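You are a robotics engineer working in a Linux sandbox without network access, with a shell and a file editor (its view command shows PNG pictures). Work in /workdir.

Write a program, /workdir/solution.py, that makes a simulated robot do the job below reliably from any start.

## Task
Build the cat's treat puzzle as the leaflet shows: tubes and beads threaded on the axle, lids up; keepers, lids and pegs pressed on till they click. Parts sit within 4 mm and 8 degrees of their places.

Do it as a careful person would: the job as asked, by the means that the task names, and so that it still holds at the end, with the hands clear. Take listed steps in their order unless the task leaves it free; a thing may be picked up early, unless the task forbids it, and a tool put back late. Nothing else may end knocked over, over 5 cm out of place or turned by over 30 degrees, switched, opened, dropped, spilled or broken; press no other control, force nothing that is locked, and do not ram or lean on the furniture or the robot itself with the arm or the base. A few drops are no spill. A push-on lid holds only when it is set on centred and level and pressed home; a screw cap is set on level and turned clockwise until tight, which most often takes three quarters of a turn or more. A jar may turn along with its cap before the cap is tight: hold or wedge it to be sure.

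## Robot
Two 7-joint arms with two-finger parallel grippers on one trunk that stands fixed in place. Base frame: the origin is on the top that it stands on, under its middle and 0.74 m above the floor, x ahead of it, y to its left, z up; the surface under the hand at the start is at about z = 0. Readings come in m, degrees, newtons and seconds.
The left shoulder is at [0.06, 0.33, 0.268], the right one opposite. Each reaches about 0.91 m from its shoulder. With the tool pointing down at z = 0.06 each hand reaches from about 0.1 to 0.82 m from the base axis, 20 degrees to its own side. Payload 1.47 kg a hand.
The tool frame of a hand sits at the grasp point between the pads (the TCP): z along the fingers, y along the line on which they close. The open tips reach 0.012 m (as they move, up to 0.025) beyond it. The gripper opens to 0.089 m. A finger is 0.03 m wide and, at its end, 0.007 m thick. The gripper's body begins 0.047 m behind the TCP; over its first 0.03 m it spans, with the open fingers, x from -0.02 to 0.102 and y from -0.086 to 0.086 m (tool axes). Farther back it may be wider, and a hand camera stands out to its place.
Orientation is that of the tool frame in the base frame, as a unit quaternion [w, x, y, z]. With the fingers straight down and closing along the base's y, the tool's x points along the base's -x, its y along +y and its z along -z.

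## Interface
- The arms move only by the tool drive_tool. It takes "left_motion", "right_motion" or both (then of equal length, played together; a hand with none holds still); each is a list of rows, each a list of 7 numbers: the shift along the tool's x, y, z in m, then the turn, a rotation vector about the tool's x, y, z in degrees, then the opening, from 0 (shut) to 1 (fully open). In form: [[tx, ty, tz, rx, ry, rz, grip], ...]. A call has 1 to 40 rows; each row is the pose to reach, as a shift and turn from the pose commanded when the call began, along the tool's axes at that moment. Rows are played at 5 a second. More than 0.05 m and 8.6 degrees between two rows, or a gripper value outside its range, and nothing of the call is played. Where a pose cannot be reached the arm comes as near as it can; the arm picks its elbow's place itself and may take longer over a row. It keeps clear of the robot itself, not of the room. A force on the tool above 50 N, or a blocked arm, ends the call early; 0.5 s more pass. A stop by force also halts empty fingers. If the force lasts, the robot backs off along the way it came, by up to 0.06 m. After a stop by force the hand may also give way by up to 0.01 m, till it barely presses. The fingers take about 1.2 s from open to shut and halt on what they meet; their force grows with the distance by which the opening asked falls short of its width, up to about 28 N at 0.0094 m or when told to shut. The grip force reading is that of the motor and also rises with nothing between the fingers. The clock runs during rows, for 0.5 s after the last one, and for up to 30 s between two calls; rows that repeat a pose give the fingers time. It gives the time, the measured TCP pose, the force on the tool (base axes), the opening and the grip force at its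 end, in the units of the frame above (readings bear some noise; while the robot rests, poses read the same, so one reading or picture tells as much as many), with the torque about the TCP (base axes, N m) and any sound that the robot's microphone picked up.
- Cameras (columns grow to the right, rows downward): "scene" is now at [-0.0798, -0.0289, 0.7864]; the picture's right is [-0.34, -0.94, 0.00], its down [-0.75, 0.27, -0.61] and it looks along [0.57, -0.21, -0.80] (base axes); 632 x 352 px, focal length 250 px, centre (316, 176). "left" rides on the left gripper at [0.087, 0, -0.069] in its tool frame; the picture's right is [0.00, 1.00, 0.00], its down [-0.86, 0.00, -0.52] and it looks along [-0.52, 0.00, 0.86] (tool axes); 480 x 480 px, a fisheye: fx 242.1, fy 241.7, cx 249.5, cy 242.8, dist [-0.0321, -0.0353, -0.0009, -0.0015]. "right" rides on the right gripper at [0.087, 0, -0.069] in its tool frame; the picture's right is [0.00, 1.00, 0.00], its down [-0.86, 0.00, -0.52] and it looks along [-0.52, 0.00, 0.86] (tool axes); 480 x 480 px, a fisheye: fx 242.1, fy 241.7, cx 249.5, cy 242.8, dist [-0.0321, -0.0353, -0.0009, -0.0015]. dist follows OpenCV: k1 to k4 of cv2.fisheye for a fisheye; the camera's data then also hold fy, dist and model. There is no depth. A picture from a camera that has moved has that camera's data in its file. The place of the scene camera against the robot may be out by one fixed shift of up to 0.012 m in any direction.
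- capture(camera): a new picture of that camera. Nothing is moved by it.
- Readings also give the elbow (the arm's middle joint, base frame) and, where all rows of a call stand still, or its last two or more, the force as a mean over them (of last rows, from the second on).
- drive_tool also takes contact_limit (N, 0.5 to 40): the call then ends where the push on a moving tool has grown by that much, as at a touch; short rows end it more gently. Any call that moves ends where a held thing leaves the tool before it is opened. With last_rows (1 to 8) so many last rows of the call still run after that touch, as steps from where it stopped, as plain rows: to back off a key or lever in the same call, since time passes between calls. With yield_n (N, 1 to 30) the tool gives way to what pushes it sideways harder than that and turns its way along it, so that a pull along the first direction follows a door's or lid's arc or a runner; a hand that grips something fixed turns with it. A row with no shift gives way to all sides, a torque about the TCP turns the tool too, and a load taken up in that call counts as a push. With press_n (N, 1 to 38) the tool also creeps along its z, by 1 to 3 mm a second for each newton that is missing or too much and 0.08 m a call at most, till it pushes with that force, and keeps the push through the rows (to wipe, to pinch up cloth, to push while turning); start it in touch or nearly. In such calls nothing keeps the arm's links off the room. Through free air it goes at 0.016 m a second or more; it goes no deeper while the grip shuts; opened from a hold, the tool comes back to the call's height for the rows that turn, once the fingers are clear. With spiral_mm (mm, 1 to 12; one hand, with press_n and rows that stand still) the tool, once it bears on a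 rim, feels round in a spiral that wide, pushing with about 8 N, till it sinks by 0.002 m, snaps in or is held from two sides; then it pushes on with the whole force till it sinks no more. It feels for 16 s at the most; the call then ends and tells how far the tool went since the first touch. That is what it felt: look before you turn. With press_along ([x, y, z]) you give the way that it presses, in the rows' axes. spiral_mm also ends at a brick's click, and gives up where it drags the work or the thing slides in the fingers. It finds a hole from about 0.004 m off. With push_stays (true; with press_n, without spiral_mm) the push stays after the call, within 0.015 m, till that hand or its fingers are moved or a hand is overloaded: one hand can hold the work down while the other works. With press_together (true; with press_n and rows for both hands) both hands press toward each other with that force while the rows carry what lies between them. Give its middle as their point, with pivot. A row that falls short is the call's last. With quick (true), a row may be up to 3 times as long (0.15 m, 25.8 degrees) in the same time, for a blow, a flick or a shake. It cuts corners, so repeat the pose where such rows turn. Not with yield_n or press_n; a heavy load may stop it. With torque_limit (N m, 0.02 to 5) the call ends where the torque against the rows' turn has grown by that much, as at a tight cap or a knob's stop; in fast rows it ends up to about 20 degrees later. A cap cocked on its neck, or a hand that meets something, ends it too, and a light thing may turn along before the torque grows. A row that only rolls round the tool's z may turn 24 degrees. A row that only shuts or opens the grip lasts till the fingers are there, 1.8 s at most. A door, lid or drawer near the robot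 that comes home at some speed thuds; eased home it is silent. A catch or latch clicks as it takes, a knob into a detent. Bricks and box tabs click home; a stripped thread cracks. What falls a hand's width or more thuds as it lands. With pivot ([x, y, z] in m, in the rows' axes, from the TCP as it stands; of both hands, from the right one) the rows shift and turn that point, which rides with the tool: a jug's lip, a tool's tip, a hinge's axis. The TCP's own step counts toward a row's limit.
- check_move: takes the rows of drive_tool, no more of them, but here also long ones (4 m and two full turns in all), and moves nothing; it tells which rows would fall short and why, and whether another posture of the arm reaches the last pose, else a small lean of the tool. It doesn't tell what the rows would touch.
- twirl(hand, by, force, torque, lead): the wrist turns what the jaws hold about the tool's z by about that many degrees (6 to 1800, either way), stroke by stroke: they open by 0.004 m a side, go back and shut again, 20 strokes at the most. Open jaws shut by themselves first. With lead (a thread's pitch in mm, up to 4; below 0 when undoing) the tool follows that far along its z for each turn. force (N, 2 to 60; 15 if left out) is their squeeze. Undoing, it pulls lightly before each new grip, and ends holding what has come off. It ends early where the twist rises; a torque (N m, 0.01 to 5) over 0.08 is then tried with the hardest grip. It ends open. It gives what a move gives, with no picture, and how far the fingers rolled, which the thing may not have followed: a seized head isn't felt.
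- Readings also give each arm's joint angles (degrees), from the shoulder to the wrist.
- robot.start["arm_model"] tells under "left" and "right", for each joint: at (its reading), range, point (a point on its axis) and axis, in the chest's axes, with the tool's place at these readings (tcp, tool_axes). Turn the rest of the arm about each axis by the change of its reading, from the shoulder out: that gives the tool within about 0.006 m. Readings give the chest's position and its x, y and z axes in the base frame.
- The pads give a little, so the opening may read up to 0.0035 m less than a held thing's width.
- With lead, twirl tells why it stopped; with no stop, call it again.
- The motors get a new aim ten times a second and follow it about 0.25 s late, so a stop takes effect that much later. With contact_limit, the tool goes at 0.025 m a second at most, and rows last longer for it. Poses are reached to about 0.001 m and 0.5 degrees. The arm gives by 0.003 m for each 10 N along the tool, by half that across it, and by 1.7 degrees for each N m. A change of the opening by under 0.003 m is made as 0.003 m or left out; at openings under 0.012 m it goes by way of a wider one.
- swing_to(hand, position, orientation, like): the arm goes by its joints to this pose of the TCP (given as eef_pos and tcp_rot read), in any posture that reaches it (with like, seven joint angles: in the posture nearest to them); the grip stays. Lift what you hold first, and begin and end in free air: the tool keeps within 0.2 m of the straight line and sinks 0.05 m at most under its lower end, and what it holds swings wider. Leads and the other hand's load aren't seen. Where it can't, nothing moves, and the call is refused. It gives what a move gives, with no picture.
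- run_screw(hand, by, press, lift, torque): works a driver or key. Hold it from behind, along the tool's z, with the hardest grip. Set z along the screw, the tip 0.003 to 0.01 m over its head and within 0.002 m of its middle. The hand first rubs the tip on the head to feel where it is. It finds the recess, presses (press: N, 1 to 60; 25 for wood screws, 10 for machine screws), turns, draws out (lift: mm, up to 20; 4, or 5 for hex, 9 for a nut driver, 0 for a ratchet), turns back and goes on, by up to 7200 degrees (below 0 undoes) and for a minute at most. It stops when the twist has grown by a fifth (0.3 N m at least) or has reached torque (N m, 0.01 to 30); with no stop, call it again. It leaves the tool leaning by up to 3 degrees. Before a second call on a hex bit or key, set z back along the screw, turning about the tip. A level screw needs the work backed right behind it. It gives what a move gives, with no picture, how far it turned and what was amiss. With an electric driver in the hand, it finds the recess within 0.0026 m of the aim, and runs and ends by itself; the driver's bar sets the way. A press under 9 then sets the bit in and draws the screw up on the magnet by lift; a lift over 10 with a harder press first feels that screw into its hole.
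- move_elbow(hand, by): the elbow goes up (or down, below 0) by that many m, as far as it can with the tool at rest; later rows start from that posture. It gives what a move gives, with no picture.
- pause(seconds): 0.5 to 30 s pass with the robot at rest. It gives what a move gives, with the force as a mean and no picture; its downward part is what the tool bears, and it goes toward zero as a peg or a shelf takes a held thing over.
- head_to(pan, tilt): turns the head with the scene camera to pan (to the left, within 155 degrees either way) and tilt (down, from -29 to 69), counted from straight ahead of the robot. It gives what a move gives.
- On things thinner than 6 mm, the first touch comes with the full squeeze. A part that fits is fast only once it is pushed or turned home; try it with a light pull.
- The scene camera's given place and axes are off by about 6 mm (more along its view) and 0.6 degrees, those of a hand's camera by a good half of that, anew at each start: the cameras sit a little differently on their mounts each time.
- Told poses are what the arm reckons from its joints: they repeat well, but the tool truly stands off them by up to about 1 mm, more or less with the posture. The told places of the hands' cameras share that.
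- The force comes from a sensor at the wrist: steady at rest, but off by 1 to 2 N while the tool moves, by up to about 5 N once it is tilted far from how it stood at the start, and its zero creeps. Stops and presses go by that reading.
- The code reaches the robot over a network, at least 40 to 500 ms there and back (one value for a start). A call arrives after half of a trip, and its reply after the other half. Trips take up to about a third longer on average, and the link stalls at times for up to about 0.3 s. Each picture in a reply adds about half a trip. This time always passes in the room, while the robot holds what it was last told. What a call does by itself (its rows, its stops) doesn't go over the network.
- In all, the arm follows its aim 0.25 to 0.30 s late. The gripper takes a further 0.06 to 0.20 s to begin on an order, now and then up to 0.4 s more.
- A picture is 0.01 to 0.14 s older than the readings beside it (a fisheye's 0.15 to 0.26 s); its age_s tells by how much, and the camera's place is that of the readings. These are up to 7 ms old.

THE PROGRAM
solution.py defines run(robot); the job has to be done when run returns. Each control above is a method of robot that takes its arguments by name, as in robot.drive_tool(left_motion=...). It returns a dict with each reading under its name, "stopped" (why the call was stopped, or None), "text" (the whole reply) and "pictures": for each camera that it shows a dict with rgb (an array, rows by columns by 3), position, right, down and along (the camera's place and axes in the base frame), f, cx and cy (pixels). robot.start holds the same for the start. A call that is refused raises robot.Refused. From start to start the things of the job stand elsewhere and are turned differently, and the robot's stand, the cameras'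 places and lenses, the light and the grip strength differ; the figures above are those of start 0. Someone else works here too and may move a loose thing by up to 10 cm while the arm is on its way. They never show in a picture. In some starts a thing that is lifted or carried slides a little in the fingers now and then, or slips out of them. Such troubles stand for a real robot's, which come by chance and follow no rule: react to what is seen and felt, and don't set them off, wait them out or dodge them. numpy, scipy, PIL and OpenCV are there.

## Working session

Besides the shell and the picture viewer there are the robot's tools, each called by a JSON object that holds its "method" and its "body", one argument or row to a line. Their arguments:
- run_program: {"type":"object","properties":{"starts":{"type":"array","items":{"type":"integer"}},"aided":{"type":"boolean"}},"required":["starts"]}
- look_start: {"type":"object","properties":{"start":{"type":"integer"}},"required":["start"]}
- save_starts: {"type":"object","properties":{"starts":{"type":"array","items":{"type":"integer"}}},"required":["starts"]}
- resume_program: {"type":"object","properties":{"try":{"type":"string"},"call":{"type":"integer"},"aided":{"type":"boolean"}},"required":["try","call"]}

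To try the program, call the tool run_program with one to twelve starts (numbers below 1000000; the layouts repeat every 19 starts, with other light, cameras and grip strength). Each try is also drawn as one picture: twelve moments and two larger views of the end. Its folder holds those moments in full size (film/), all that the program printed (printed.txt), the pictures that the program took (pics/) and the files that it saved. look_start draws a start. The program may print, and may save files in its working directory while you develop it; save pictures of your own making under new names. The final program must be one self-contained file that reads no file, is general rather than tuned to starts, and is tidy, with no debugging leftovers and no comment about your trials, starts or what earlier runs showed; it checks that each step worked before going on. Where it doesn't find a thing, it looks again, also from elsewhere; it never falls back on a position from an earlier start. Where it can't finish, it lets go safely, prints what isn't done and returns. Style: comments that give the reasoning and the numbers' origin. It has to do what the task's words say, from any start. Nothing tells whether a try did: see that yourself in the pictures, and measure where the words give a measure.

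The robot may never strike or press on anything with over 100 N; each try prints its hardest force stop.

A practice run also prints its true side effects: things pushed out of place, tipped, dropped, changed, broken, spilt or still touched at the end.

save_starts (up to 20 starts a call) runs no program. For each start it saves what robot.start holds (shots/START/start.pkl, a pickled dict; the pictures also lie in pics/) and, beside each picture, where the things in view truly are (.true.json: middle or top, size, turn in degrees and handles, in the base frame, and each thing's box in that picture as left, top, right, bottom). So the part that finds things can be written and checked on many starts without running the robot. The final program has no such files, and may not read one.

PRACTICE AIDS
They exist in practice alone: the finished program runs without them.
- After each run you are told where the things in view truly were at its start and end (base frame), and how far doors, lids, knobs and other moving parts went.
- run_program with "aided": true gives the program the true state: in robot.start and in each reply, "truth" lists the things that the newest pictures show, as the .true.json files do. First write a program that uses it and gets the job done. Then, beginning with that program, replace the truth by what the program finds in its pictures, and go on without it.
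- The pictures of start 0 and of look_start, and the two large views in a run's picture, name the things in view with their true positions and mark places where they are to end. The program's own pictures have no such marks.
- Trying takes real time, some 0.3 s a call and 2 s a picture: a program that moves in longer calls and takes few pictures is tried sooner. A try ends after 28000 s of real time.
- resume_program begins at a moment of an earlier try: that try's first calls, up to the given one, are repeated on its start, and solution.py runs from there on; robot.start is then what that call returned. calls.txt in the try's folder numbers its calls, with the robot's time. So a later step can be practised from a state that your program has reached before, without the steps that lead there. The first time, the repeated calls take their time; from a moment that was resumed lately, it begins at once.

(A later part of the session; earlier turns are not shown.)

```bash
cd /workdir/runs; echo == 12; grep -v "find " 018_start12/log.txt | grep -B26 -A4 "doesn't go" | grep -v STOP| cut -c1-150 | head -32; echo == 17; grep -v "find " 018_start17/log.txt | awk '/STEP 25/{p=1} p&&/didn.t click/{print;exit} p' | grep -v STOP | cut -c1-150 | tail -48; echo == 10; grep -B4 -A3 "STOP" 018_start10/log.txt | grep -B4 -A3 "STOP.*steer\|STOP.*head_for" | cut -c1-150
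```

```text
== 12
   163 c89     touch lower<fit_upright short 10.8 [ 423.8 -127.1  119.5] F [ 0.5 -0.4  0.9]
   164 c90      steer [ 423.8 -127.1  119.5] lag [ 0.   0.  -2.2] F [-0.5 -0.5  4.8] M [ 0.  -0.2 -0.2]
   166 c91      steer [ 423.5 -127.2  119.4] lag [-0.5 -0.3 -4.3] F [-0.9 -0.3  7.6] M [-0.2 -0.9 -0.1]
   167 c92      steer [ 423.5 -127.2  119.4] lag [-1.2 -0.6 -6.5] F [ 0.5  0.3 10.6] M [-0.8  0.4  0. ]
   169 c93      steer [ 423.3 -127.4  119.6] lag [ 0.2  0.2 -0.2] F [1.2 0.6 0.2] M [ 0.7 -1.1 -0.2]
   176 c96     touch lower<fit_upright short 10.8 [ 424.4 -127.7  119.5] F [-1.3  0.   0.4]
   178 c97      steer [ 424.7 -127.6  119.6] lag [-0.3 -0.1 -2.3] F [-4.4 -0.5  5.5] M [-0.4  1.7 -0.2]
   179 c98      steer [ 424.5 -127.7  119.5] lag [-1.3 -0.5 -4.4] F [-4.4 -0.3  8.4] M [-0.5  2.  -0.2]
   180 c99      steer [ 424.4 -127.7  119.5] lag [-2.3 -0.9 -6.6] F [-2.6  0.5 10.9] M [-1.2  3.1 -0.1]
   182 c100      steer [ 424.7 -127.7  119.6] lag [-0.3  0.  -0.1] F [-2.5  0.6  1.4] M [0.3 1.5 0. ]
   188 c103     touch lower<fit_upright short 31.7 [ 423.7 -126.9  140.4] F [-0.5 -1.  -0.7]
   193 c106     touch lower<fit_upright short 33.1 [ 422.2 -126.5  141.8] F [1.7 0.  0.1]
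   199 c109     touch lower<fit_upright short 32.6 [ 421.6 -127.6  141.3] F [1.  0.2 0.2]
   206 c112     touch lower<fit_upright short 10.7 [ 422.5 -128.5  119.4] F [0.5 1.1 0.8]
   207 c113      steer [ 422.7 -128.6  119.4] lag [-0.2  0.1 -2.2] F [-0.3  1.6  3.8] M [1.  1.  0.4]
   208 c114      steer [ 422.6 -128.4  119.4] lag [-1.  -0.4 -4.4] F [-0.5  0.9  7.3] M [-0.1  1.2  0.2]
   210 c115      steer [ 422.4 -128.5  119.5] lag [-1.6 -0.7 -6.7] F [ 0.   0.8 10.6] M [-0.1  1.9  0.2]
   211 c116      steer [ 422.1 -128.7  119.5] lag [0.3 0.2 0. ] F [ 1.   0.9 -0.3] M [ 1.5 -0.7  0.3]
   217 c119     touch lower<fit_upright short 32.1 [ 422.3 -129.   140.8] F [-0.3  0.5 -0.8]
   218 c120 !! fit_upright: the upright doesn't go in
   230 c124     touch set_down<recover short 8.8 [ 525.7 -635.1  112.5] F [-0.3  0.1  0.4]
   232 c125     grip 0.034 w 0.0338 F [-0.2  0.  -0.1] J [ -5  28 -32 104  18  54 -45]
   237 c129   pic 23 r pocket_side<fit_upright
== 17
   898 c544   pic 73 r approach<take<fit_peg
   898 c544       truth tube lid [0.544, -0.131, 0.148] yaw 69.0 tilt 0
   898 c544     fit check peg d [ 0.6 -0.1  0. ] [0. 0. 0.] m 0.99 vs truth [0.4 0.  0.  0. ]
   903 c546     touch close_on<take<fit_peg short -0.1 [ 435.  -510.1   34.4] F [ 0.  -0.2  0.2]
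   904 c547     grip 0.000 w 0.0208 F [-0.1 -0.2  0.4] J [-20  11  -6 140   2  29 -27]
   910 c551   pic 74 r carry_over<click_home<fit_peg
   910 c551       truth maze peg [0.582, -0.357, 0.077] yaw 69.0 tilt 1
   910 c551     load peg slid [0. 0. 0.] refit [-0.7  0.3 -0.1] m 0.58 vs truth [ 0.7 -0.5  0.6  0. ]
   910 c551     fit check_base base d [-0.5  1.6  0. ] [ 0.  0. -1.] m 0.73 vs truth [-0.6  0.8 -0.5 -1. ]
   914 c553     touch lower<click_home<fit_p short 15.0 [ 580.6 -355.8   50.4] F [-0.1  0.1  0.8]
   919 c556     touch lower<click_home<fit_p short 13.6 [ 582.7 -356.5   49. ] F [ 2.  -1.3 -0.1]
   920 c557      steer [ 582.7 -356.4   49.1] lag [ 0.  -0.1 -2.3] F [ 0.4 -2.2  3.5] M [ 0.  -0.4  0.3]
   922 c558      steer [ 582.7 -356.5   49. ] lag [-1.  -0.1 -4.4] F [ 1.1 -1.7  5.9] M [ 0.5 -0.5  0.3]
   923 c559      steer [ 582.9 -356.6   48.8] lag [-2.  -0.  -6.4] F [ 0.9 -1.9  8.9] M [ 0.3 -0.7  0.4]
   924 c560      steer [ 582.9 -356.7   48.6] lag [-3.1  0.1 -8.4] F [ 1.1 -2.2 11.5] M [ 0.  -0.6  0.3]
   925 c561      steer [ 582.7 -356.8   48.5] lag [ -3.9   0.2 -10.5] F [ 0.7 -1.4 14.3] M [ 0.3 -1.   0.4]
   926 c562      steer [ 582.6 -356.7   47.1] lag [ -4.7   0.3 -11.3] F [ 0.9 -1.6 16.3] M [ 0.2 -1.2  0.3]
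   928 c563      steer [ 582.6 -356.8   46.7] lag [ -5.5   0.6 -13.1] F [ 1.4 -2.  18.3] M [ 0.2 -1.4  0.3]
   929 c564      steer [ 582.5 -356.9   44.1] lag [ -6.2   0.8 -12.7] F [ 3.5 -2.4 17.1] M [ 0.2 -1.6  0.3]
   930 c565      steer [ 583.  -356.8   43.6] lag [ -7.2   0.9 -14.4] F [ 4.6 -2.8 18.4] M [ 0.  -0.7  0.6]
   931 c566      steer [ 583.  -356.8   43.6] lag [ -7.8   0.9 -16.6] F [ 2.1 -2.5 22.4] M [ 0.1 -0.6  0.3]
   932 c567      steer [ 582.5 -356.6   40.9] lag [ -8.2   0.8 -16.1] F [ 3.  -2.9 22. ] M [ 0.3 -1.2  0.4]
   934 c568      steer [ 582.5 -356.6   40.5] lag [ -8.8   0.7 -17.9] F [ 2.7 -1.6 24.1] M [ 0.2 -0.7  0.3]
   935 c569      steer [ 582.4 -356.6   40.4] lag [ -9.2   0.7 -20. ] F [ 2.4 -1.9 27.7] M [0.  0.2 0.3]
   936 c570      steer [ 582.5 -356.6   40.4] lag [ -9.9   0.8 -22.2] F [ 0.2 -1.8 31.8] M [-0.1  0.8  0.3]
   937 c571      steer [ 582.5 -356.6   40.4] lag [-10.7   0.8 -24.4] F [ 0.1 -2.  34.8] M [-0.4  1.6  0.3]
   938 c572      steer [ 582.4 -356.6   40.4] lag [-11.5   0.8 -26.6] F [ 0.3 -2.3 37.6] M [-0.7  2.9  0.8]
   941 c573      steer [ 582.  -356.5   40.4] lag [ 0.4 -0.1  0. ] F [ 1.8 -1.4  0. ] M [ 0.4 -0.9  0.9]
   942 c574     grip 0.035 w 0.0347 F [-0.2 -0.2  0.1] J [ -3  26   0 117   0  38  19]
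   946 c576     grip 0.000 w 0.0 F [-0.4 -0.5  0. ] J [ -3  18   0 114   0  48  19]
   950 c578     touch click_home<fit_peg short 5.8 [ 581.4 -355.7   87.1] F [ 0.  -0.2  0.8]
   951 c579      steer [ 581.6 -355.7   87. ] lag [-0.2  0.  -2.1] F [-1.3 -0.2  3.9] M [1.1 0.  0.2]
   952 c580      steer [ 580.9 -355.8   86.8] lag [-0.5  0.1 -4.1] F [-0.3  0.   6.3] M [ 1.1 -0.2  0.3]
   953 c581      steer [ 581.3 -355.7   86.7] lag [-1.5  0.2 -6.2] F [-1.2  0.2  9.4] M [1.2 0.3 0.4]
   955 c582      steer [ 581.1 -355.7   86.7] lag [-2.1  0.2 -8.4] F [-1.1  0.  12.5] M [1.  0.5 0.3]
   956 c583      steer [ 581.5 -355.6   86.6] lag [ -3.2   0.2 -10.5] F [-2.2  0.4 15.5] M [0.8 1.6 0.4]
   957 c584      steer [ 581.4 -355.7   86.3] lag [ -4.2   0.4 -12.4] F [-1.8 -0.2 19.4] M [0.4 1.5 0.3]
   958 c585      steer [ 581.3 -355.8   86.3] lag [ -5.1   0.5 -14.6] F [-0.9  0.5 21.9] M [0.8 1.6 0.3]
   959 c586      steer [ 581.4 -355.9   86.3] lag [ -6.    0.8 -16.8] F [-2.7  0.4 25.5] M [0.9 2.2 0.3]
   961 c587      steer [ 581.3 -355.8   86.3] lag [ -7.    0.9 -19. ] F [-0.9 -0.1 27.3] M [1.  1.5 0.2]
   962 c588      steer [ 581.4 -355.8   86.3] lag [ -7.9   1.  -21.2] F [-1.  -0.5 29.8] M [1.  1.4 0.3]
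   963 c589      steer [ 581.5 -355.8   86.2] lag [ -8.9   1.1 -23.3] F [-3.  -0.4 33.6] M [1.  2.4 0.2]
   964 c590      steer [ 581.4 -355.8   86.2] lag [-10.    1.2 -25.5] F [-1.5 -0.1 37.4] M [1.2 2.3 0.1]
   965 c591      steer [ 581.4 -355.8   86.2] lag [-11.    1.3 -27.7] F [-1.7 -0.2 40.2] M [1.2 2.2 0.1]
   966 c592      steer [ 581.5 -355.7   86.2] lag [-12.    1.3 -29.9] F [-1.4 -0.4 42.8] M [1.  2.4 0.2]
   968 c593      steer [ 581.5 -355.7   86.2] lag [-13.    1.3 -32.1] F [-1.5 -0.7 45.8] M [ 1.   2.5 -0.6]
   971 c594      steer [ 581.1 -355.9   86.6] lag [ 0.4  0.2 -0.4] F [ 1.4 -0.8  2.8] M [ 0.7 -0.4  0.4]
   972 c595 !! fit_peg: the peg didn't click
== 10
  1093 c640      steer [ 552.4 -161.7   87.5] lag [ -3.8  -0.6 -11. ] F [ 0.9 -0.9 15.1] M [-0.1 -0.5  0. ]
  1094 c641      steer [ 552.3 -161.6   87.4] lag [ -4.5  -0.8 -13.1] F [ 0.2 -1.  18.3] M [-0.3 -0.4  0. ]
  1095 c642      steer [ 552.3 -161.6   87.3] lag [ -5.2  -1.  -15.2] F [ 0.2 -0.9 20.9] M [-0.3 -0.6 -0.1]
  1096 c643      steer [ 553.3 -161.7   87. ] lag [ -7.   -1.1 -17.1] F [ 0.6 -1.7 23.2] M [-0.2 -0.7  0. ]
  1098 c644    STOP stopped in row 3 (right hand): the force on the tool passed its limit  snap drive<steer<press<click_home<fit_peg
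  1098 c644      steer [ 550.  -162.2   84.1] lag [ -5.1  -0.8 -16.4] F [-1.3 -0.5  1.3] M [0.9 0.  0. ]
  1100 c645      steer [ 555.6 -160.8  100.1] lag [ -5.6  -1.4 -16. ] F [-0.1 -0.6 -0.4] M [ 0.8 -0.1 -0.1]
  1101 c646 STEP 29 fit_cup
```

```bash
cd /workdir/dev; wc -l *.py; cat mk.sh rs.sh; cat core.py
```

```text
   374 core.py
   243 core_old.py
    94 dbg.py
    13 e1.py
    33 e2.py
    35 e3.py
    28 e4.py
   114 e5.py
     4 ed.py
     1 extra.py
    58 fake.py
     4 hook.py
   660 job.py
   647 job_013.py
    25 kin.py
    39 lib0.py
    13 mont.py
   211 motion.py
   114 parts.py
     8 t1.py
    28 t2.py
     6 t20.py
     9 t21.py
    24 t22.py
    11 t23.py
    27 t24.py
    21 t25.py
    10 t26.py
    11 t27.py
    15 t28.py
    24 t29.py
    23 t3.py
    10 t30.py
    21 t31.py
     7 t32.py
     9 t33.py
    12 t34.py
     6 t35.py
    23 t4.py
    20 t5.py
     7 t6.py
    17 t7.py
    27 t8.py
    16 t9.py
    74 vis.py
     9 x.py
  3185 total
#!/bin/bash
# mk.sh [extra files]: dev build
cd /workdir/dev; cat core.py parts.py motion.py job.py dbg.py "$@" > ../solution.py; python -m py_compile ../solution.py && python -m pyflakes ../solution.py 2>/dev/null | head; wc -l ../solution.py
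#!/bin/bash
# rs.sh RUN STEP [more extra lines]
cd /workdir/dev; f=$(ls ../runs/$1/ck$2_c*.pkl); python - "$f" > extra.py <<'P'
import pickle,sys,json
d=pickle.load(open(sys.argv[1],'rb'))
print('RESUME=',repr(json.loads(json.dumps(d,default=lambda o:o.tolist()))))
P
[ -n "$3" ] && echo "$3" >> extra.py; ./mk.sh extra.py; echo $f
import numpy as np
import cv2
from scipy.spatial import ConvexHull
from scipy.spatial.transform import Rotation

MM = 0.001
X, Y, Z = np.eye(3)


# ---------------------------------------------------------------- geometry

def turn(axis, degrees):
    return Rotation.from_rotvec(np.asarray(axis) * np.radians(degrees)).as_matrix()


def nearest_rotation(m):
    u, _, v = np.linalg.svd(m)
    return u @ v


def wrap(degrees, period=360.0):
    return (degrees + period / 2) % period - period / 2


def unit(v):
    return v / np.linalg.norm(v, axis=-1, keepdims=True)


class Pose:
    """A rigid placement. a * b composes two; a * points places points."""

    def __init__(self, p=(0, 0, 0), R=np.eye(3)):
        self.p, self.R = np.array(p, float), np.array(R, float)

    def __mul__(self, other):
        if isinstance(other, Pose):
            return Pose(self.p + self.R @ other.p, self.R @ other.R)
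        return np.asarray(other, float) @ self.R.T + self.p

    def inverse(self):
        return Pose(-self.R.T @ self.p, self.R.T)

    def shifted(self, by):
        return Pose(self.p + by, self.R)

    def nudged(self, six):
        """Shifted and turned (rotation vector, radians) in its own axes."""
        return self * Pose(six[:3], Rotation.from_rotvec(six[3:]).as_matrix())

    @property
    def yaw(self):
        return np.degrees(np.arctan2(self.R[1, 0], self.R[0, 0]))

    @property
    def tilt(self):
        return np.degrees(np.arccos(np.clip(self.R[2, 2], -1, 1)))


def standing(p, yaw=0.0):
    return Pose(p, turn(Z, yaw))


class Solid:
    """A convex piece of a part, from its corner points in mm."""

    def __init__(self, corners):
        self.corners = np.array(corners, float) * MM
        hull = ConvexHull(self.corners)
        self.faces = hull.equations
        self.planes = np.unique(self.faces.round(7), axis=0)
        edges = [(i, j, *np.delete(hull.simplices[i], k))
                 for i, beside in enumerate(hull.neighbors) for k, j in enumerate(beside)
                 if i < j and self.faces[i, :3] @ self.faces[j, :3] < 0.99999]
        self.edges = np.array(edges)
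        self.skin = np.vstack([np.linspace(a, b, int(np.linalg.norm(b - a) / 0.006) + 2)
                               for a, b in self.corners[self.edges[:, 2:]]])

    def rim(self, eye, spacing):
        """Points on the outline as seen from eye, and the way out of it at each."""
        facing = self.faces[:, :3] @ eye + self.faces[:, 3] > 0
        edges = self.edges[facing[self.edges[:, 0]] != facing[self.edges[:, 1]]]
        a, b = self.corners[edges[:, 2]], self.corners[edges[:, 3]]
        out = unit(np.cross(a - eye, b - a))
        out *= np.sign(((a - self.corners.mean(0)) * out).sum(1))[:, None]
        length = np.linalg.norm(b - a, axis=1)
        end = np.cumsum(length)
        at = np.arange(spacing / 2, length.sum(), spacing)
        i = np.searchsorted(end, at)
        return b[i] + (a - b)[i] * ((end[i] - at) / length[i])[:, None], out[i]

    def blocks(self, eye, points, reach=np.inf):
        """Which lines of sight from eye through points meet the solid (reach 1: before the point)."""
        height = self.planes[:, :3] @ eye + self.planes[:, 3]
        rate = (points - eye) @ self.planes[:, :3].T + 1e-12
        t = -height / rate
        enter = np.where(rate < 0, t, 0).max(1, initial=0)
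        leave = np.where(rate > 0, t, reach).min(1, initial=reach)
        return enter < leave

    def distance(self, points):
        """How far the points lie outside the solid, at least; below 0 inside it."""
        return (points @ self.planes[:, :3].T + self.planes[:, 3]).max(-1)


def box(x, y, z):
    return Solid([(a, b, c) for a in x for b in y for c in z])


def lathe(profile, axis=2, at=(0, 0, 0)):
    """A round solid from (place along the axis, radius) pairs."""
    a = np.radians(np.arange(0, 360, 10))
    rings = np.vstack([np.c_[r * np.cos(a), r * np.sin(a), np.full(len(a), h)] for h, r in profile])
    return Solid(np.roll(rings, axis - 2, axis=1) + at)


def slab(x, y, profile):
    """A plate with rounded corners, centred at plus and minus x and y, from (height, radius) pairs."""
    a = np.radians(np.linspace(0, 90, 10))
    return Solid([(i * (x + r * c), j * (y + r * s), h)
                  for c, s in zip(np.cos(a), np.sin(a)) for i in (-1, 1) for j in (-1, 1) for h, r in profile])


# ---------------------------------------------------------------- pictures

TCP_FROM_CAMERA = np.array([0, 0.039, 0.104])


class View:
    """A hand camera's fisheye picture. The camera is placed by the TCP's reading, from which its told place
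    strays by a millimetre or two with the posture; mount corrects for how it sits on the hand."""

    def __init__(self, picture, hand, mount):
        self.rgb = picture["rgb"].astype(np.float32)
        axes = nearest_rotation(np.array([picture["right"], picture["down"], picture["along"]]).T)
        self.hand, self.told = hand, Pose(hand.p - axes @ TCP_FROM_CAMERA, axes)
        self.focal = np.array([picture["f"], picture["fy"]])
        self.centre = np.array([picture["cx"], picture["cy"]])
        self.lens = np.r_[picture["dist"][::-1], 1.0]
        self.mount = mount
        self.screens = []

    @property
    def eye(self):
        return self.told.nudged(self.mount)

    def project(self, points, eye=None):
        q = (eye or self.eye).inverse() * points
        side = np.hypot(q[..., 0], q[..., 1]) + 1e-12
        angle = np.minimum(np.arctan2(side, q[..., 2]), 1.4)
        return q[..., :2] * (angle * np.polyval(self.lens, angle ** 2) / side)[..., None] * self.focal + self.centre

    def rays(self, pixels):
        q = (np.asarray(pixels, float) - self.centre) / self.focal
        bent = np.hypot(q[..., 0], q[..., 1]) + 1e-12
        angle = bent
        for _ in range(10):
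            angle = bent / np.polyval(self.lens, np.minimum(angle, 1.4) ** 2)
        return np.concatenate([q * (np.sin(angle) / bent)[..., None], np.cos(angle)[..., None]], -1) @ self.eye.R.T

    def at_height(self, pixels, z):
        rays, eye = self.rays(pixels), self.eye.p
        return eye + rays * ((z - eye[2]) / np.minimum(rays[..., 2], -1e-3))[..., None]

    def sample(self, pixels):
        p = pixels.astype(np.float32).reshape(len(pixels), -1, 2)
        return cv2.remap(self.rgb, p[..., 0], p[..., 1], cv2.INTER_LINEAR).reshape(*pixels.shape[:-1], 3)

    def shows(self, points, patch):
        """Which points lie inside the picture's circle, and not behind the hand or a part of another kind."""
        eye = self.eye
        pixels = self.project(points, eye)
        shown = (np.linalg.norm(pixels - self.centre, axis=1) < 232) & (abs(pixels - 239.5) < 235).all(1)
        for solids, pose, patches in self.screens:
            back = pose.inverse()
            for solid in () if patch in patches else solids:
                shown &= ~solid.blocks(back * eye.p, back * points, 1.0)
        return shown


def hsv(rgb):
    h = cv2.cvtColor(rgb.reshape(-1, 1, 3) / np.float32(255), cv2.COLOR_RGB2HSV).reshape(rgb.shape)
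    return h[..., 0], h[..., 1], h[..., 2]


def ramp(x, low, high):
    return np.clip((x - low) / (high - low), 0, 1)


def tint(hue, spread, pale, deep):
    """A soft test for a colour: hue within spread degrees, saturation from pale (0) to deep (1), not black."""
    def test(rgb):
        h, s, v = hsv(rgb)
        return ramp(abs(wrap(h - hue)), spread + 5, spread - 5) * ramp(s, pale, deep) * ramp(v, 0.05, 0.11)
    return test


def whiteness(rgb):
    """Rises by 1 from the grey mat to white plastic, which is about 1.7 times as bright in any light."""
    return np.log(np.maximum(rgb.min(-1), 50)) / np.log(1.7)


def pinkness(rgb):
    """Red and blue against green, which a warm or cold light hardly changes."""
    r, g, b = np.moveaxis(rgb + 5, -1, 0)
    return ramp(np.log(r * b / g ** 2), -0.15, 0.45)


def orangeness(rgb):
    """Orange plastic has the hue of the wooden top, but is deeper and brighter: twice as much of both together."""
    h, s, v = hsv(rgb)
    return ramp(abs(wrap(h - 25)), 20, 10) * np.log(np.maximum(s * s * v / 0.08, 1)) / 0.8


def darkness(rgb):
    return -np.log(np.maximum(rgb.max(-1), 15))


def greyness(rgb):
    """Rises by about 1 from the wooden top to steel, whatever the colour of the light."""
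    return np.log((rgb[..., 2] + 10) / (rgb[..., 0] + 10)) / 0.6


class Patch:
    """Solids that stand out in a picture by a colour. Their outline is trusted only above the height lit
    and where the solids in covers don't hide it."""

    def __init__(self, solids, colour, lit=-np.inf, covers=()):
        self.solids, self.colour, self.lit, self.covers = solids, colour, lit * MM, covers
        self.corners = np.vstack([solid.corners for solid in solids])
        self.middle = (self.corners.min(0) + self.corners.max(0)) / 2

    def outline(self, view, pose):
        """Points of the outline in the part's frame, their pixels and the outward normals there."""
        eye = pose.inverse() * view.eye.p
        spacing = 2.5 * np.linalg.norm(eye - self.middle) / view.focal[0]
        points, outs = [], []
        for solid in self.solids:
            p, out = solid.rim(eye, spacing)
            free = p[:, 2] > self.lit
            for other in self.solids:
                if other is not solid:
                    free &= ~other.blocks(eye, p + out * spacing * 0.4)
            for other in self.covers:
                free &= ~other.blocks(eye, p, 1.0)
            points.append(p[free])
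            outs.append(out[free])
        points, outs = np.vstack(points), np.vstack(outs)
        shown = view.shows(pose * points, self)
        points, outs = points[shown], outs[shown]
        pixels = view.project(pose * points)
        along = view.project(pose * (points + 1e-4 * unit(np.cross(points - eye, outs)))) - pixels
        normals = unit(along[:, ::-1] * (1, -1))
        normals *= np.sign(((view.project(pose * (points + 1e-4 * outs)) - pixels) * normals).sum(1))[:, None]
        return points, pixels, normals

    def edges(self, view, pose, reach):
        """Where the picture shows the outline, searched reach pixels to either side of the model's."""
        points, pixels, normals = self.outline(view, pose)
        if not len(points):
            return points, pixels, normals, 0
        steps = np.arange(-reach - 4, reach + 4.1, 0.5)
        line = pixels[:, None] + normals[:, None] * steps[:, None]
        aside = normals[:, None, ::-1] * (0.8, -0.8)
        strip = (view.sample(line - aside) + view.sample(line) + view.sample(line + aside)) / 3
        window = np.lib.stride_tricks.sliding_window_view
        own = window(self.colour(strip), 17, axis=1)
        colours = window(strip, 17, axis=1)
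        change = np.linalg.norm(colours[..., 5:8].mean(-1) - colours[..., 9:12].mean(-1), axis=-1)
        drop = own[..., 3:7].mean(-1) - own[..., 10:14].mean(-1)
        merit = drop * np.sqrt(change) * (1 - 0.4 * (steps[8:-8] / reach) ** 2)
        rows, best = np.arange(len(points)), merit.argmax(1)
        # Blur mixes the colours of both sides; the edge lies where the mix is even.
        profile = colours[rows, best]
        inner, outer = profile[..., 3:6].mean(-1), profile[..., 11:14].mean(-1)
        span = inner - outer
        share = ((profile[..., 5:12] - outer[..., None]) * span[..., None]).sum(1) / ((span ** 2).sum(1)[:, None] + 1)
        offset = steps[8:-8][best] + 0.5 * np.clip(share, -0.2, 1.2).sum(1) - 1.75
        seen = (drop[rows, best] > 0.3) & (np.linalg.norm(span, axis=1) > 12)
        return points[seen], (pixels + normals * offset[:, None])[seen], normals[seen], len(points)


def fit(arrange, count, reaches):
    """Lay outlines on the pictures' edges. arrange(u) gives (patch, view, pose) triples for count unknowns,
    each scaled so that 1 is a likely error. Returns u and the share of the outlines that then lies on edges."""
    u = np.zeros(count)
    for reach in reaches:
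        found = [patch.edges(view, pose, reach) for patch, view, pose in arrange(u)]

        def misses(u):
            return np.concatenate([((view.project(pose * points) - pixels) * normals).sum(1)
                                   for (_, view, pose), (points, pixels, normals, _) in zip(arrange(u), found)])
        for _ in range(4):
            miss = misses(u)
            rates = np.array([misses(u + 1e-3 * e) - miss for e in np.eye(count)]) / 1e-3
            weighted = rates / (1 + (4 * miss / reach) ** 2)
            # Errors of 0.3 px that run alike along an edge: all points together count as some 30.
            doubt = 0.3 ** 2 * max(len(miss) / 30, 1)
            u = u - np.linalg.solve(weighted @ rates.T + doubt * np.eye(count), weighted @ miss + doubt * u)
    return u, (abs(misses(u)) < 1).sum() / max(sum(edges[3] for edges in found), 12)


def refine(patches, views, pose, slack, frame=None, reaches=(7, 3, 2)):
    """The pose that fits best and how well. slack: likely errors in mm and degrees along and about
    the axes of frame, by default the room's axes at the part's middle."""
    frame = frame or Pose(pose * patches[0].middle)
    ways = np.diag(np.r_[np.multiply(slack[:3], MM), np.radians(slack[3:])])[np.flatnonzero(slack)]
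    within = frame.inverse() * pose

    def placed(u):
        return frame.nudged(u @ ways) * within

    def arrange(u):
        there = placed(u)
        return [(patch, view, there) for view in views for patch in patches]
    u, match = fit(arrange, len(ways), reaches)
    return placed(u), match


def search(patch, views, around, radius, shapes, count):
    """The count likeliest places within radius of around. shapes are poses at x = y = 0 to be tried.
    A place is likely where the part's colour fills its level cuts and stops outside them on all four sides."""
    size = np.linalg.norm(np.ptp(patch.corners, axis=0))
    cell = np.clip(size / 50, 0.0015, 0.003)

    def grid(half, z):
        line = np.arange(-round(half / cell), round(half / cell) + 1) * cell
        return np.stack(np.broadcast_arrays(line[:, None], line, z), -1)
    middle = np.r_[around[:2], 0]
    places = grid(radius + size / 2, 0) + middle
    layers, best, choice = {}, np.full(places.shape[:2], -np.inf), np.zeros(places.shape[:2], int)
    for k, shape in enumerate(shapes):
        heights = (shape * np.maximum(patch.corners, (-1, -1, patch.lit)))[:, 2]
        contrasts = []
        for z in np.unique((heights.min() + np.ptp(heights) * np.array([0.2, 0.5, 0.8])).round(3)):
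            if z not in layers:
                layers[z] = np.min([patch.colour(view.sample(view.project(places + z * Z))) for view in views], 0)
            cut = grid(size / 2 + 3 * cell, z)
            inside = np.any([solid.distance(shape.inverse() * cut) < 0 for solid in patch.solids], 0).astype(np.uint8)
            if inside.any():
                beside = cv2.dilate(inside, np.ones((5, 5))) > inside
                level = cut[..., :2] @ turn(Z, shape.yaw)[:2, :2]
                a, b = np.moveaxis(level / (abs(level[inside > 0]).max(0) + cell), -1, 0)
                sides = [beside & side for side in (a >= abs(b), -a >= abs(b), b > abs(a), -b > abs(a))]
                contrasts.append([cv2.filter2D(layers[z], -1, inside / inside.sum() - side / max(side.sum(), 1))
                                  for side in sides])
        score = 1 - np.exp(-3 * np.mean(contrasts, 0)).mean(0)
        choice[score > best] = k
        best = np.maximum(best, score)
    peaks = (best == cv2.dilate(best, np.ones((9, 9)))) & (best > 0.1) & (np.linalg.norm(places - middle, axis=-1) < radius)
    order = np.argsort(-best[peaks])[:count]
    return [shapes[k].shifted(p) for k, p in zip(choice[peaks][order], places[peaks][order])]


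def trace(views, around, radius, yaws, cell):
    """The axle by its highlight, a bright line 235 mm long at the height of around.
    Returns its pose and how well the line shows (about 1 for the axle)."""
    length, flank = int(0.235 / cell) | 1, round(0.0075 / cell)
    along = np.arange(-round(radius / cell) - length // 2, round(radius / cell) + length // 2 + 1) * cell
    across = np.arange(-round(radius / cell) - flank, round(radius / cell) + flank + 1) * cell
    level = np.stack(np.broadcast_arrays(along, across[:, None], 0.0), -1)
    best = None, -np.inf
    for yaw in yaws:
        places = standing(around, yaw) * level
        ridges = []
        for view in views:
            bright = cv2.blur(whiteness(view.sample(view.project(places))), (3, int(0.004 / cell) | 1))
            ridges.append(bright[flank:-flank] - np.maximum(bright[2 * flank:], bright[:-2 * flank]))
        # The cap keeps the brightest stretch from outvoting the dimmer ends; the near end, to be gripped, counts most.
        ridge = np.tanh(np.maximum(np.min(ridges, 0), 0) / 0.35)
        score = cv2.filter2D(ridge, -1, np.linspace(1.3, 0.7, length)[None] / length)[:, length // 2:-(length // 2)]
        i, j = np.unravel_index(score.argmax(), score.shape)
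        if score[i, j] > best[1]:
            best = standing(places[i + flank, j + length // 2], yaw), score[i, j]
    return best[0], min(best[1] / 0.7, 1.5)
```

```bash
cd /workdir/dev; cat parts.py
```

```text
# ---------------------------------------------------------------- the kit
# Sizes in mm, as measured on the parts. A part's origin is the middle of its foot, z up; the fingers close along y.

TOP, MAT, PLATE_TOP = 0.0, 0.008, 0.015
WOOD, TEAL = tint(26, 20, 0.15, 0.3), tint(175, 22, 0.12, 0.28)


class Part:
    """A kind of part. It looks the same when turned by period degrees (0: by any angle). The fingers hold it
    width wide, with the TCP at pinch (or as low as their tips allow) and the hand at one of the pitches."""

    def __init__(self, name, solids, patches, width=0, pinch=(0, 0, 0), pitches=(0, -15, -30), period=180):
        self.name, self.solids, self.patches, self.period = name, solids, patches, period
        self.width, self.pinch, self.pitches = width * MM, np.array(pinch) * MM, pitches
        skin = np.vstack([solid.skin for solid in solids])
        self.skin = skin[np.unique((skin / 0.004).round(), axis=0, return_index=True)[1]]
        self.height = skin[:, 2].max()

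    def find(self, views, around, radius, count):
        """Standing parts of this kind in pictures from two sides: poses and matches, the best first."""
        yaws = range(0, self.period or 1, 15)
        found = []
        for guess in search(self.patches[0], views, around, radius, [standing(MAT * Z, yaw) for yaw in yaws], count):
            tries = [refine(self.patches, views, standing(guess.p, guess.yaw + by), (4, 4, 5, 0, 0, 20 if self.period else 0))
                     for by in range(0, self.period or 1, 20)]
            pose = max(tries, key=lambda fitted: fitted[1])[0]
            found.append(refine(self.patches, views, standing([*pose.p[:2], self.ground(views, pose)], pose.yaw),
                                (3, 3, 0, 0, 0, 20 if self.period else 0), reaches=(4, 2)))
        return sorted(found, key=lambda fitted: -fitted[1])

    def ground(self, views, pose):
        """The height of what lies under it, told by the colour close around it."""
        a = np.radians(np.arange(0, 360, 10))
        ring = np.c_[np.cos(a), np.sin(a), 0 * a] * (np.linalg.norm((self.skin @ pose.R.T)[:, :2], axis=1).max() + 0.005)
        colours = []
        for view in views:
            hidden = [solid.blocks(pose.inverse() * view.eye.p, ring @ pose.R) for solid in self.solids]
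            colours += list(view.sample(view.project(ring + (*pose.p[:2], MAT)))[~np.any(hidden, 0)])
        return TOP if WOOD(np.array(colours)).mean() > 0.7 else PLATE_TOP if TEAL(np.array(colours)).mean() > 0.5 else MAT

    def check(self, view, pose):
        """A standing part's pose and match in a picture from close by."""
        return refine(self.patches, [view], pose, (4, 4, 0, 0, 0, 4 if self.period else 0), reaches=(9, 4, 2))

    def floor(self, pose):
        """The height of what it stands on."""
        return (pose * self.skin)[:, 2].min()


class Rod(Part):
    """The axle. Its origin is its middle, which its cradles hold 15 mm above the mat."""

    def find(self, views, around, radius, count):
        found = []
        for z in (MAT + 0.015, MAT + 0.005, TOP + 0.005):
            pose, _ = trace(views, [*around[:2], z], radius, np.arange(-90, 90, 2.0), 0.003)
            found.append(trace(views, pose.p, 0.015, pose.yaw + np.arange(-2, 2.1, 0.4), 0.001))
        return sorted(found, key=lambda fitted: -fitted[1])

    def check(self, view, pose):
        return trace([view], pose.p, 0.012, pose.yaw + np.arange(-2, 2.1, 0.25), 0.0007)

    def floor(self, pose):
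        return min(pose.p[2] - 0.005, MAT)


def disc(axis, at, radius):
    return lathe([(0, radius), (0.1, radius)], axis, at)


def plain(name, solids, colour, **grip):
    return Part(name, solids, [Patch(solids, colour)], **grip)


def tube(x=0):
    """x runs along the hubs."""
    return [lathe([(0, 18.5), (3, 19.7), (88, 19.8)], at=(x, 0, 0)), lathe([(x - 28, 8.8), (x + 28, 8.8)], 0, HUB / MM)]


def train():
    """The axle with its tubes and beads pushed together, as one part. Its origin is the green tube's."""
    tubes = {part: tube(75 * place) for part, place in TUBES.items()}
    solids = sum(tubes.values(), [lathe([(-117.5, 5), (117.5, 5)], 0, HUB / MM)])
    solids += [lathe([(x - 9.5, 9.2), (x + 9.5, 9.2)], 0, HUB / MM) for x in (-37.5, 37.5)]
    patches = [Patch(own, part.patches[0].colour, covers=[solid for solid in solids[1:] if solid not in own])
               for part, own in tubes.items()]
    return Part("threaded axle", solids, patches, width=40, pinch=(0, 0, 56), pitches=(0,), period=360)


HUB = np.array([0, 0, 64.4]) * MM
PLATE = slab(120, 70, [(0, 30), (13.6, 30), (15, 28.6)])
BASE = Part("base", [PLATE] + [box((x - 12, x + 12), (26, 74), (15, 41)) for x in (-115.5, 115.5)],
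            [Patch([PLATE], TEAL, lit=13.5)])
POST = box((-20, 20), (-8, 8), (0, 128))
UPRIGHT = Part("upright", [POST], [Patch([POST], whiteness, lit=8)], width=16, pinch=(0, 0, 100))
KEEPER = plain("keeper", [box((-11.3, 11.3), (-23.3, 23.3), (0, 14.5))], tint(224, 20, 0.32, 0.48), width=47)
LID = Part("lid", [lathe([(0, 23), (13, 23)])],
           [Patch([lathe([(11.8, 23), (13, 23)])], whiteness),
            Patch([disc(2, (x, 0, 13), 4.6) for x in (-8.7, 8.7)], darkness)], width=46)
PEG = plain("peg", [lathe([(0, 9.85), (12, 10.45), (30, 9.5), (44, 6.4)])], tint(49, 13, 0.42, 0.58), width=21, period=0)
BEAD = plain("bead", [lathe([(0, 9.2), (19, 9.2)])], tint(1, 12, 0.28, 0.44),
             width=18.4, pinch=(-7, 0, 0), pitches=(-45,), period=0)
CUP = plain("cup", [lathe([(0, 21.2), (6, 21.2)]), lathe([(6, 21.2), (34.5, 28)])], pinkness,
            width=55.5, pinch=(0, 0, 31), period=0)
ORANGE, GREEN, PURPLE = (plain(name + " tube", tube(), colour, width=40, pinch=(0, 0, 56)) for name, colour in
                         (("orange", orangeness), ("green", tint(95, 28, 0.28, 0.44)), ("purple", tint(284, 25, 0.1, 0.35))))
TUBES = {GREEN: 0, ORANGE: -1, PURPLE: 1}
TRAIN = train()
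# Steel mirrors the wood, so only the axle's highlight stands out: 7 mm wide, 2.5 mm above its line, 2 mm short of its ends.
AXLE = Rod("axle", [lathe([(-117.5, 5), (117.5, 5)], 0)],
           [Patch([lathe([(80, 3.4), (115.5, 3.4)], 0, (0, 0, 2.5))], greyness, covers=[lathe([(70, 7), (92, 7)], 0)])],
           width=10, pinch=(-117.5, 0, 0), pitches=(-30,))
```

```bash
cd /workdir/dev; cat motion.py
```

```text
# ---------------------------------------------------------------- the hands

FULL_OPENING = 0.0887
DOWN = np.diag([1.0, -1.0, -1.0])
# The hand camera's place and line of sight in the tool's frame; pitched by OVERHEAD it looks straight down.
CAMERA, SIGHT, OVERHEAD = np.array([0.087, 0, -0.069]), unit(np.array([-0.52, 0, 0.855])), -31


class Mishap(Exception):
    """Something went wrong that another attempt may put right."""


def tool(p, yaw, pitch=0.0):
    """A hand pointing down, its camera side towards yaw; pitch leans the fingers away from the camera."""
    return Pose(p, turn(Z, yaw) @ turn(Y, pitch) @ DOWN)


def looking(at, distance, yaw, pitch=OVERHEAD):
    R = tool(at, yaw, pitch).R
    return Pose(at - R @ (SIGHT * distance + CAMERA), R)


def heading(pose):
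    """The yaw of tool(), read from the line on which the fingers close."""
    return np.degrees(np.arctan2(pose.R[0, 1], -pose.R[1, 1]))


def fingertips(opening):
    """The fingers' four end corners. They swing on links 55 mm long: 12 mm beyond the TCP when open, 24 when shut."""
    reach = np.sqrt(0.055 ** 2 - (opening / 2 - 0.0089) ** 2) - 0.030
    return np.array([(x, y * opening / 2, reach) for x in (-0.015, 0.015) for y in (-1, 1)])


def hand_shape(opening):
    """Body, fingers and knuckles in the tool's frame, a little larger than they look from the camera."""
    inner, end = opening / 2 / MM + 1.2, fingertips(opening)[0, 2] / MM
    solids = [box((-25, 35), (-70, 70), (-75, -49))]
    for side in (-1, 1):
        solids.append(Solid([(x, side * (inner + y), end + z) for x in (-17, 17)
                             for y, z in ((0, 1), (7, 1), (12, -20), (15, -45), (0, -60))]))
        solids.append(Solid([(x, side * y, z) for x in (-19, 19)
                             for y, z in ((inner, end - 36), (inner + 18, end - 36), (inner + 42, -50), (5, -55))]))
    return solids


OPEN_FINGERS = Patch([box((-13.6, 15.3), (side * 44.35, side * 52), (-26, 10)) for side in (-1, 1)], darkness, lit=-10)
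CAMERA_AND_WRIST = [box((35, 102), (-30, 30), (-110, -47)), box((-30, 35), (-55, 55), (-110, -75)),
                    lathe([(-240, 48), (-110, 48)])]


class Hand:
    def __init__(self, robot, side, rest):
        self.robot, self.side, self.rest = robot, side, rest
        self.model = robot.start["arm_model"][side]
        self.chest = np.array(robot.start["chest position"])
        self.shoulder = self.chest + self.model["point"][1]
        self.mount = np.zeros(6)
        self.load, self.in_hand = None, None
        self.read(robot.start)
        self.opening = min(self.width, FULL_OPENING)
        self.aim = self.pose

    def read(self, reply):
        w, *xyz = reply[self.side + "_tcp_rot"]
        self.pose = Pose(reply[self.side + "_eef_pos"], Rotation.from_quat([*xyz, w]).as_matrix())
        self.force = np.array(reply[self.side + "_wrist_force"])
        self.width = reply[self.side + "_gripper_width"]
        self.elbow = np.array(reply[self.side + "_elbow"])
        # Passing over the shoulder can leave its first and third joints half a turn round, near the first one's stop.
        self.twisted = abs(reply[self.side + "_joint angles"][2]) > 80
        self.reply = reply
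        if self.load:
            self.load.pose = self.pose * self.in_hand
            # The pads give by up to 3.5 mm, so only a narrower reading means that the part is gone.
            if self.width < self.load.part.width - 0.006 or "left the tool" in (reply["stopped"] or ""):
                lost, self.load = self.load, None
                lost.known = False
                raise Mishap(f"the {lost.part.name} slipped out of the fingers")
        return reply

    def calm(self):
        """The arm creeps on after a move, and a picture is up to 0.26 s older than the place it is given."""
        self.read(self.robot.pause(seconds=0.7))

    def picture(self):
        view = View(self.robot.capture(camera=self.side)["pictures"][self.side], self.pose, self.mount)
        view.screens.append((hand_shape(self.width), self.pose, [OPEN_FINGERS]))
        return view

    def kinematics(self, joints):
        """The tool's pose, and each joint's point and axis, at these joint angles."""
        chain, points, axes = Pose(self.chest), [], []
        for point, axis, by in zip(self.model["point"], self.model["axis"], joints - self.model["at"]):
            points.append(chain * point)
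            axes.append(chain.R @ axis)
            spin = turn(unit(np.array(axis)), by)
            chain = chain * Pose(point - spin @ point, spin)
        hand = Pose(self.model["tcp"], nearest_rotation(np.array(self.model["tool_axes"]).T))
        return chain * hand, np.array(points), np.array(axes)

    def elbow_up(self, goal):
        """Joint angles for goal with the elbow high (third joint straight), and how far they miss it."""
        joints = np.array([0.0, 10, 0, 90, 0, 80, 0])
        low, high = np.array(self.model["range"]).T
        moving = [0, 1, 3, 4, 5, 6]
        for _ in range(60):
            pose, points, axes = self.kinematics(joints)
            miss = np.r_[goal.p - pose.p, 0.3 * Rotation.from_matrix(goal.R @ pose.R.T).as_rotvec()]
            if np.linalg.norm(miss) < 1e-4:
                break
            rates = np.r_[np.cross(axes, pose.p - points).T, 0.3 * axes.T][:, moving]
            step = np.linalg.solve(rates.T @ rates + 2e-4 * np.eye(6), rates.T @ miss)
            joints[moving] += np.degrees(step) * min(1, 0.3 / abs(step).max())
            joints = np.clip(joints, low, high)
        return joints, np.linalg.norm(miss)

    def reaches(self, goal):
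        """With 15 mm to spare, and short of the ends of the elbow's and the wrist's ranges."""
        joints, miss = self.elbow_up(goal.shifted(0.015 * unit((goal.p - self.shoulder) * (1, 1, 0))))
        return miss < 5e-4 and joints[3] < 170 and abs(joints[6]) < 160

    def nearest(self, pose):
        """pose, drawn towards the middle of the arm's range until it is in reach."""
        for _ in range(20):
            if self.reaches(pose):
                break
            pose = pose.shifted(0.02 * unit((self.shoulder + 0.4 * X - pose.p) * (1, 1, 0)))
        return pose

    def bearing(self, pose):
        """The heading, counted so that it never jumps within the wrist's range."""
        x, y, _ = pose.p - self.shoulder
        arm = np.degrees(np.arctan2(y, x))
        return arm + wrap(heading(pose) - arm)

    def path(self, start, goal, step):
        """Poses on a straight line. The hand turns about the vertical, which keeps a load upright. Where its pitch
        changes anyway, it rolls about itself instead, which keeps the wrist from swinging out of reach."""
        by = self.bearing(goal) - self.bearing(start)
        lean = Rotation.from_matrix(goal.R @ start.R.T @ turn(Z, -by)).as_rotvec(degrees=True)
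        if np.linalg.norm(lean) < 10:
            def turned(k):
                return turn(Z, by * (k - 1)) @ turn(lean, k) @ turn(Z, by) @ start.R
        else:
            lean = Rotation.from_matrix(goal.R @ turn(Z, by) @ start.R.T).as_rotvec(degrees=True)

            def turned(k):
                return turn(lean, k) @ start.R @ turn(Z, -by * k)
        swept = Rotation.from_matrix([turned(k + 0.01) @ turned(k).T for k in (0, 0.5, 1)]).magnitude().max() / 0.01
        count = int(max(1, np.ceil(np.linalg.norm(goal.p - start.p) / step), np.ceil(np.degrees(swept) / 8)))
        return [Pose(start.p + (goal.p - start.p) * k, turned(k)) for k in np.arange(1, count + 1) / count]

    def drive(self, poses, **options):
        rows = [self.aim.inverse() * pose for pose in poses]
        rows = [[*row.p, *Rotation.from_matrix(row.R).as_rotvec(degrees=True), self.opening / FULL_OPENING] for row in rows]
        self.aim = poses[-1]
        return self.read(self.robot.drive_tool(**{self.side + "_motion": np.array(rows).tolist()}, **options))

    def head_for(self, *goals, step=None):
        """Through free air; returns whether the hand got there. Each goal is held for a row, so that no corner is cut."""
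        step = step or (0.03 if self.load else 0.045)
        poses = [self.pose]
        for goal in goals:
            poses += self.path(poses[-1], goal, step) + [goal]
        self.aim = self.pose
        for first in range(1, len(poses), 40):
            if self.drive(poses[first:first + 40])["stopped"]:
                raise Mishap(f"the {self.side} arm was stopped on its way")
        miss = self.pose.inverse() * goals[-1]
        return np.linalg.norm(miss.p) < 0.006 and Rotation.from_matrix(miss.R).magnitude() < 0.05

    def move(self, *goals, step=None):
        if not self.head_for(*goals, step=step):
            raise Mishap(f"the {self.side} arm fell short")

    def touch(self, goal, step=0.003):
        """Slowly towards goal. Returns how far short of it the hand met something."""
        self.aim = self.pose
        way = unit(goal.p - self.pose.p)
        self.drive(self.path(self.pose, goal, max(step, np.linalg.norm(goal.p - self.pose.p) / 38)) + [goal], contact_limit=4)
        self.aim = self.pose
        return (goal.p - self.pose.p) @ way

    def steer(self, aim):
        """A step in touch with something, where the arm stays behind its aim. The last rows give a mean force."""
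        return self.drive(self.path(self.aim, aim, 0.004) + [aim] * 2)

    def grip(self, opening):
        self.opening = opening
        self.drive([self.aim] * 2)

    def swing(self, goal):
        x, y, z, w = Rotation.from_matrix(goal.R).as_quat()
        self.read(self.robot.swing_to(hand=self.side, position=goal.p.tolist(), orientation=[w, x, y, z],
                                      like=self.elbow_up(goal)[0].tolist()))
        self.aim = self.pose

    def straighten(self):
        """Back to the posture with the elbow high. The hand strays on the way, so this is done well above everything."""
        x, y, z = self.pose.p
        high = self.nearest(Pose((max(x, 0.48), y, 0.33), self.pose.R))
        self.head_for(self.pose.shifted(max(0.3 - z, 0) * Z), high)
        self.swing(high)

    def raise_elbow(self):
        """Left to itself the elbow sinks sideways, which makes the arm soft and brings it near the easel."""
        sunk = self.kinematics(self.elbow_up(self.pose)[0])[1][3, 2] - self.elbow[2]
        if sunk > 0.02:
            self.read(self.robot.move_elbow(hand=self.side, by=float(sunk)))
```

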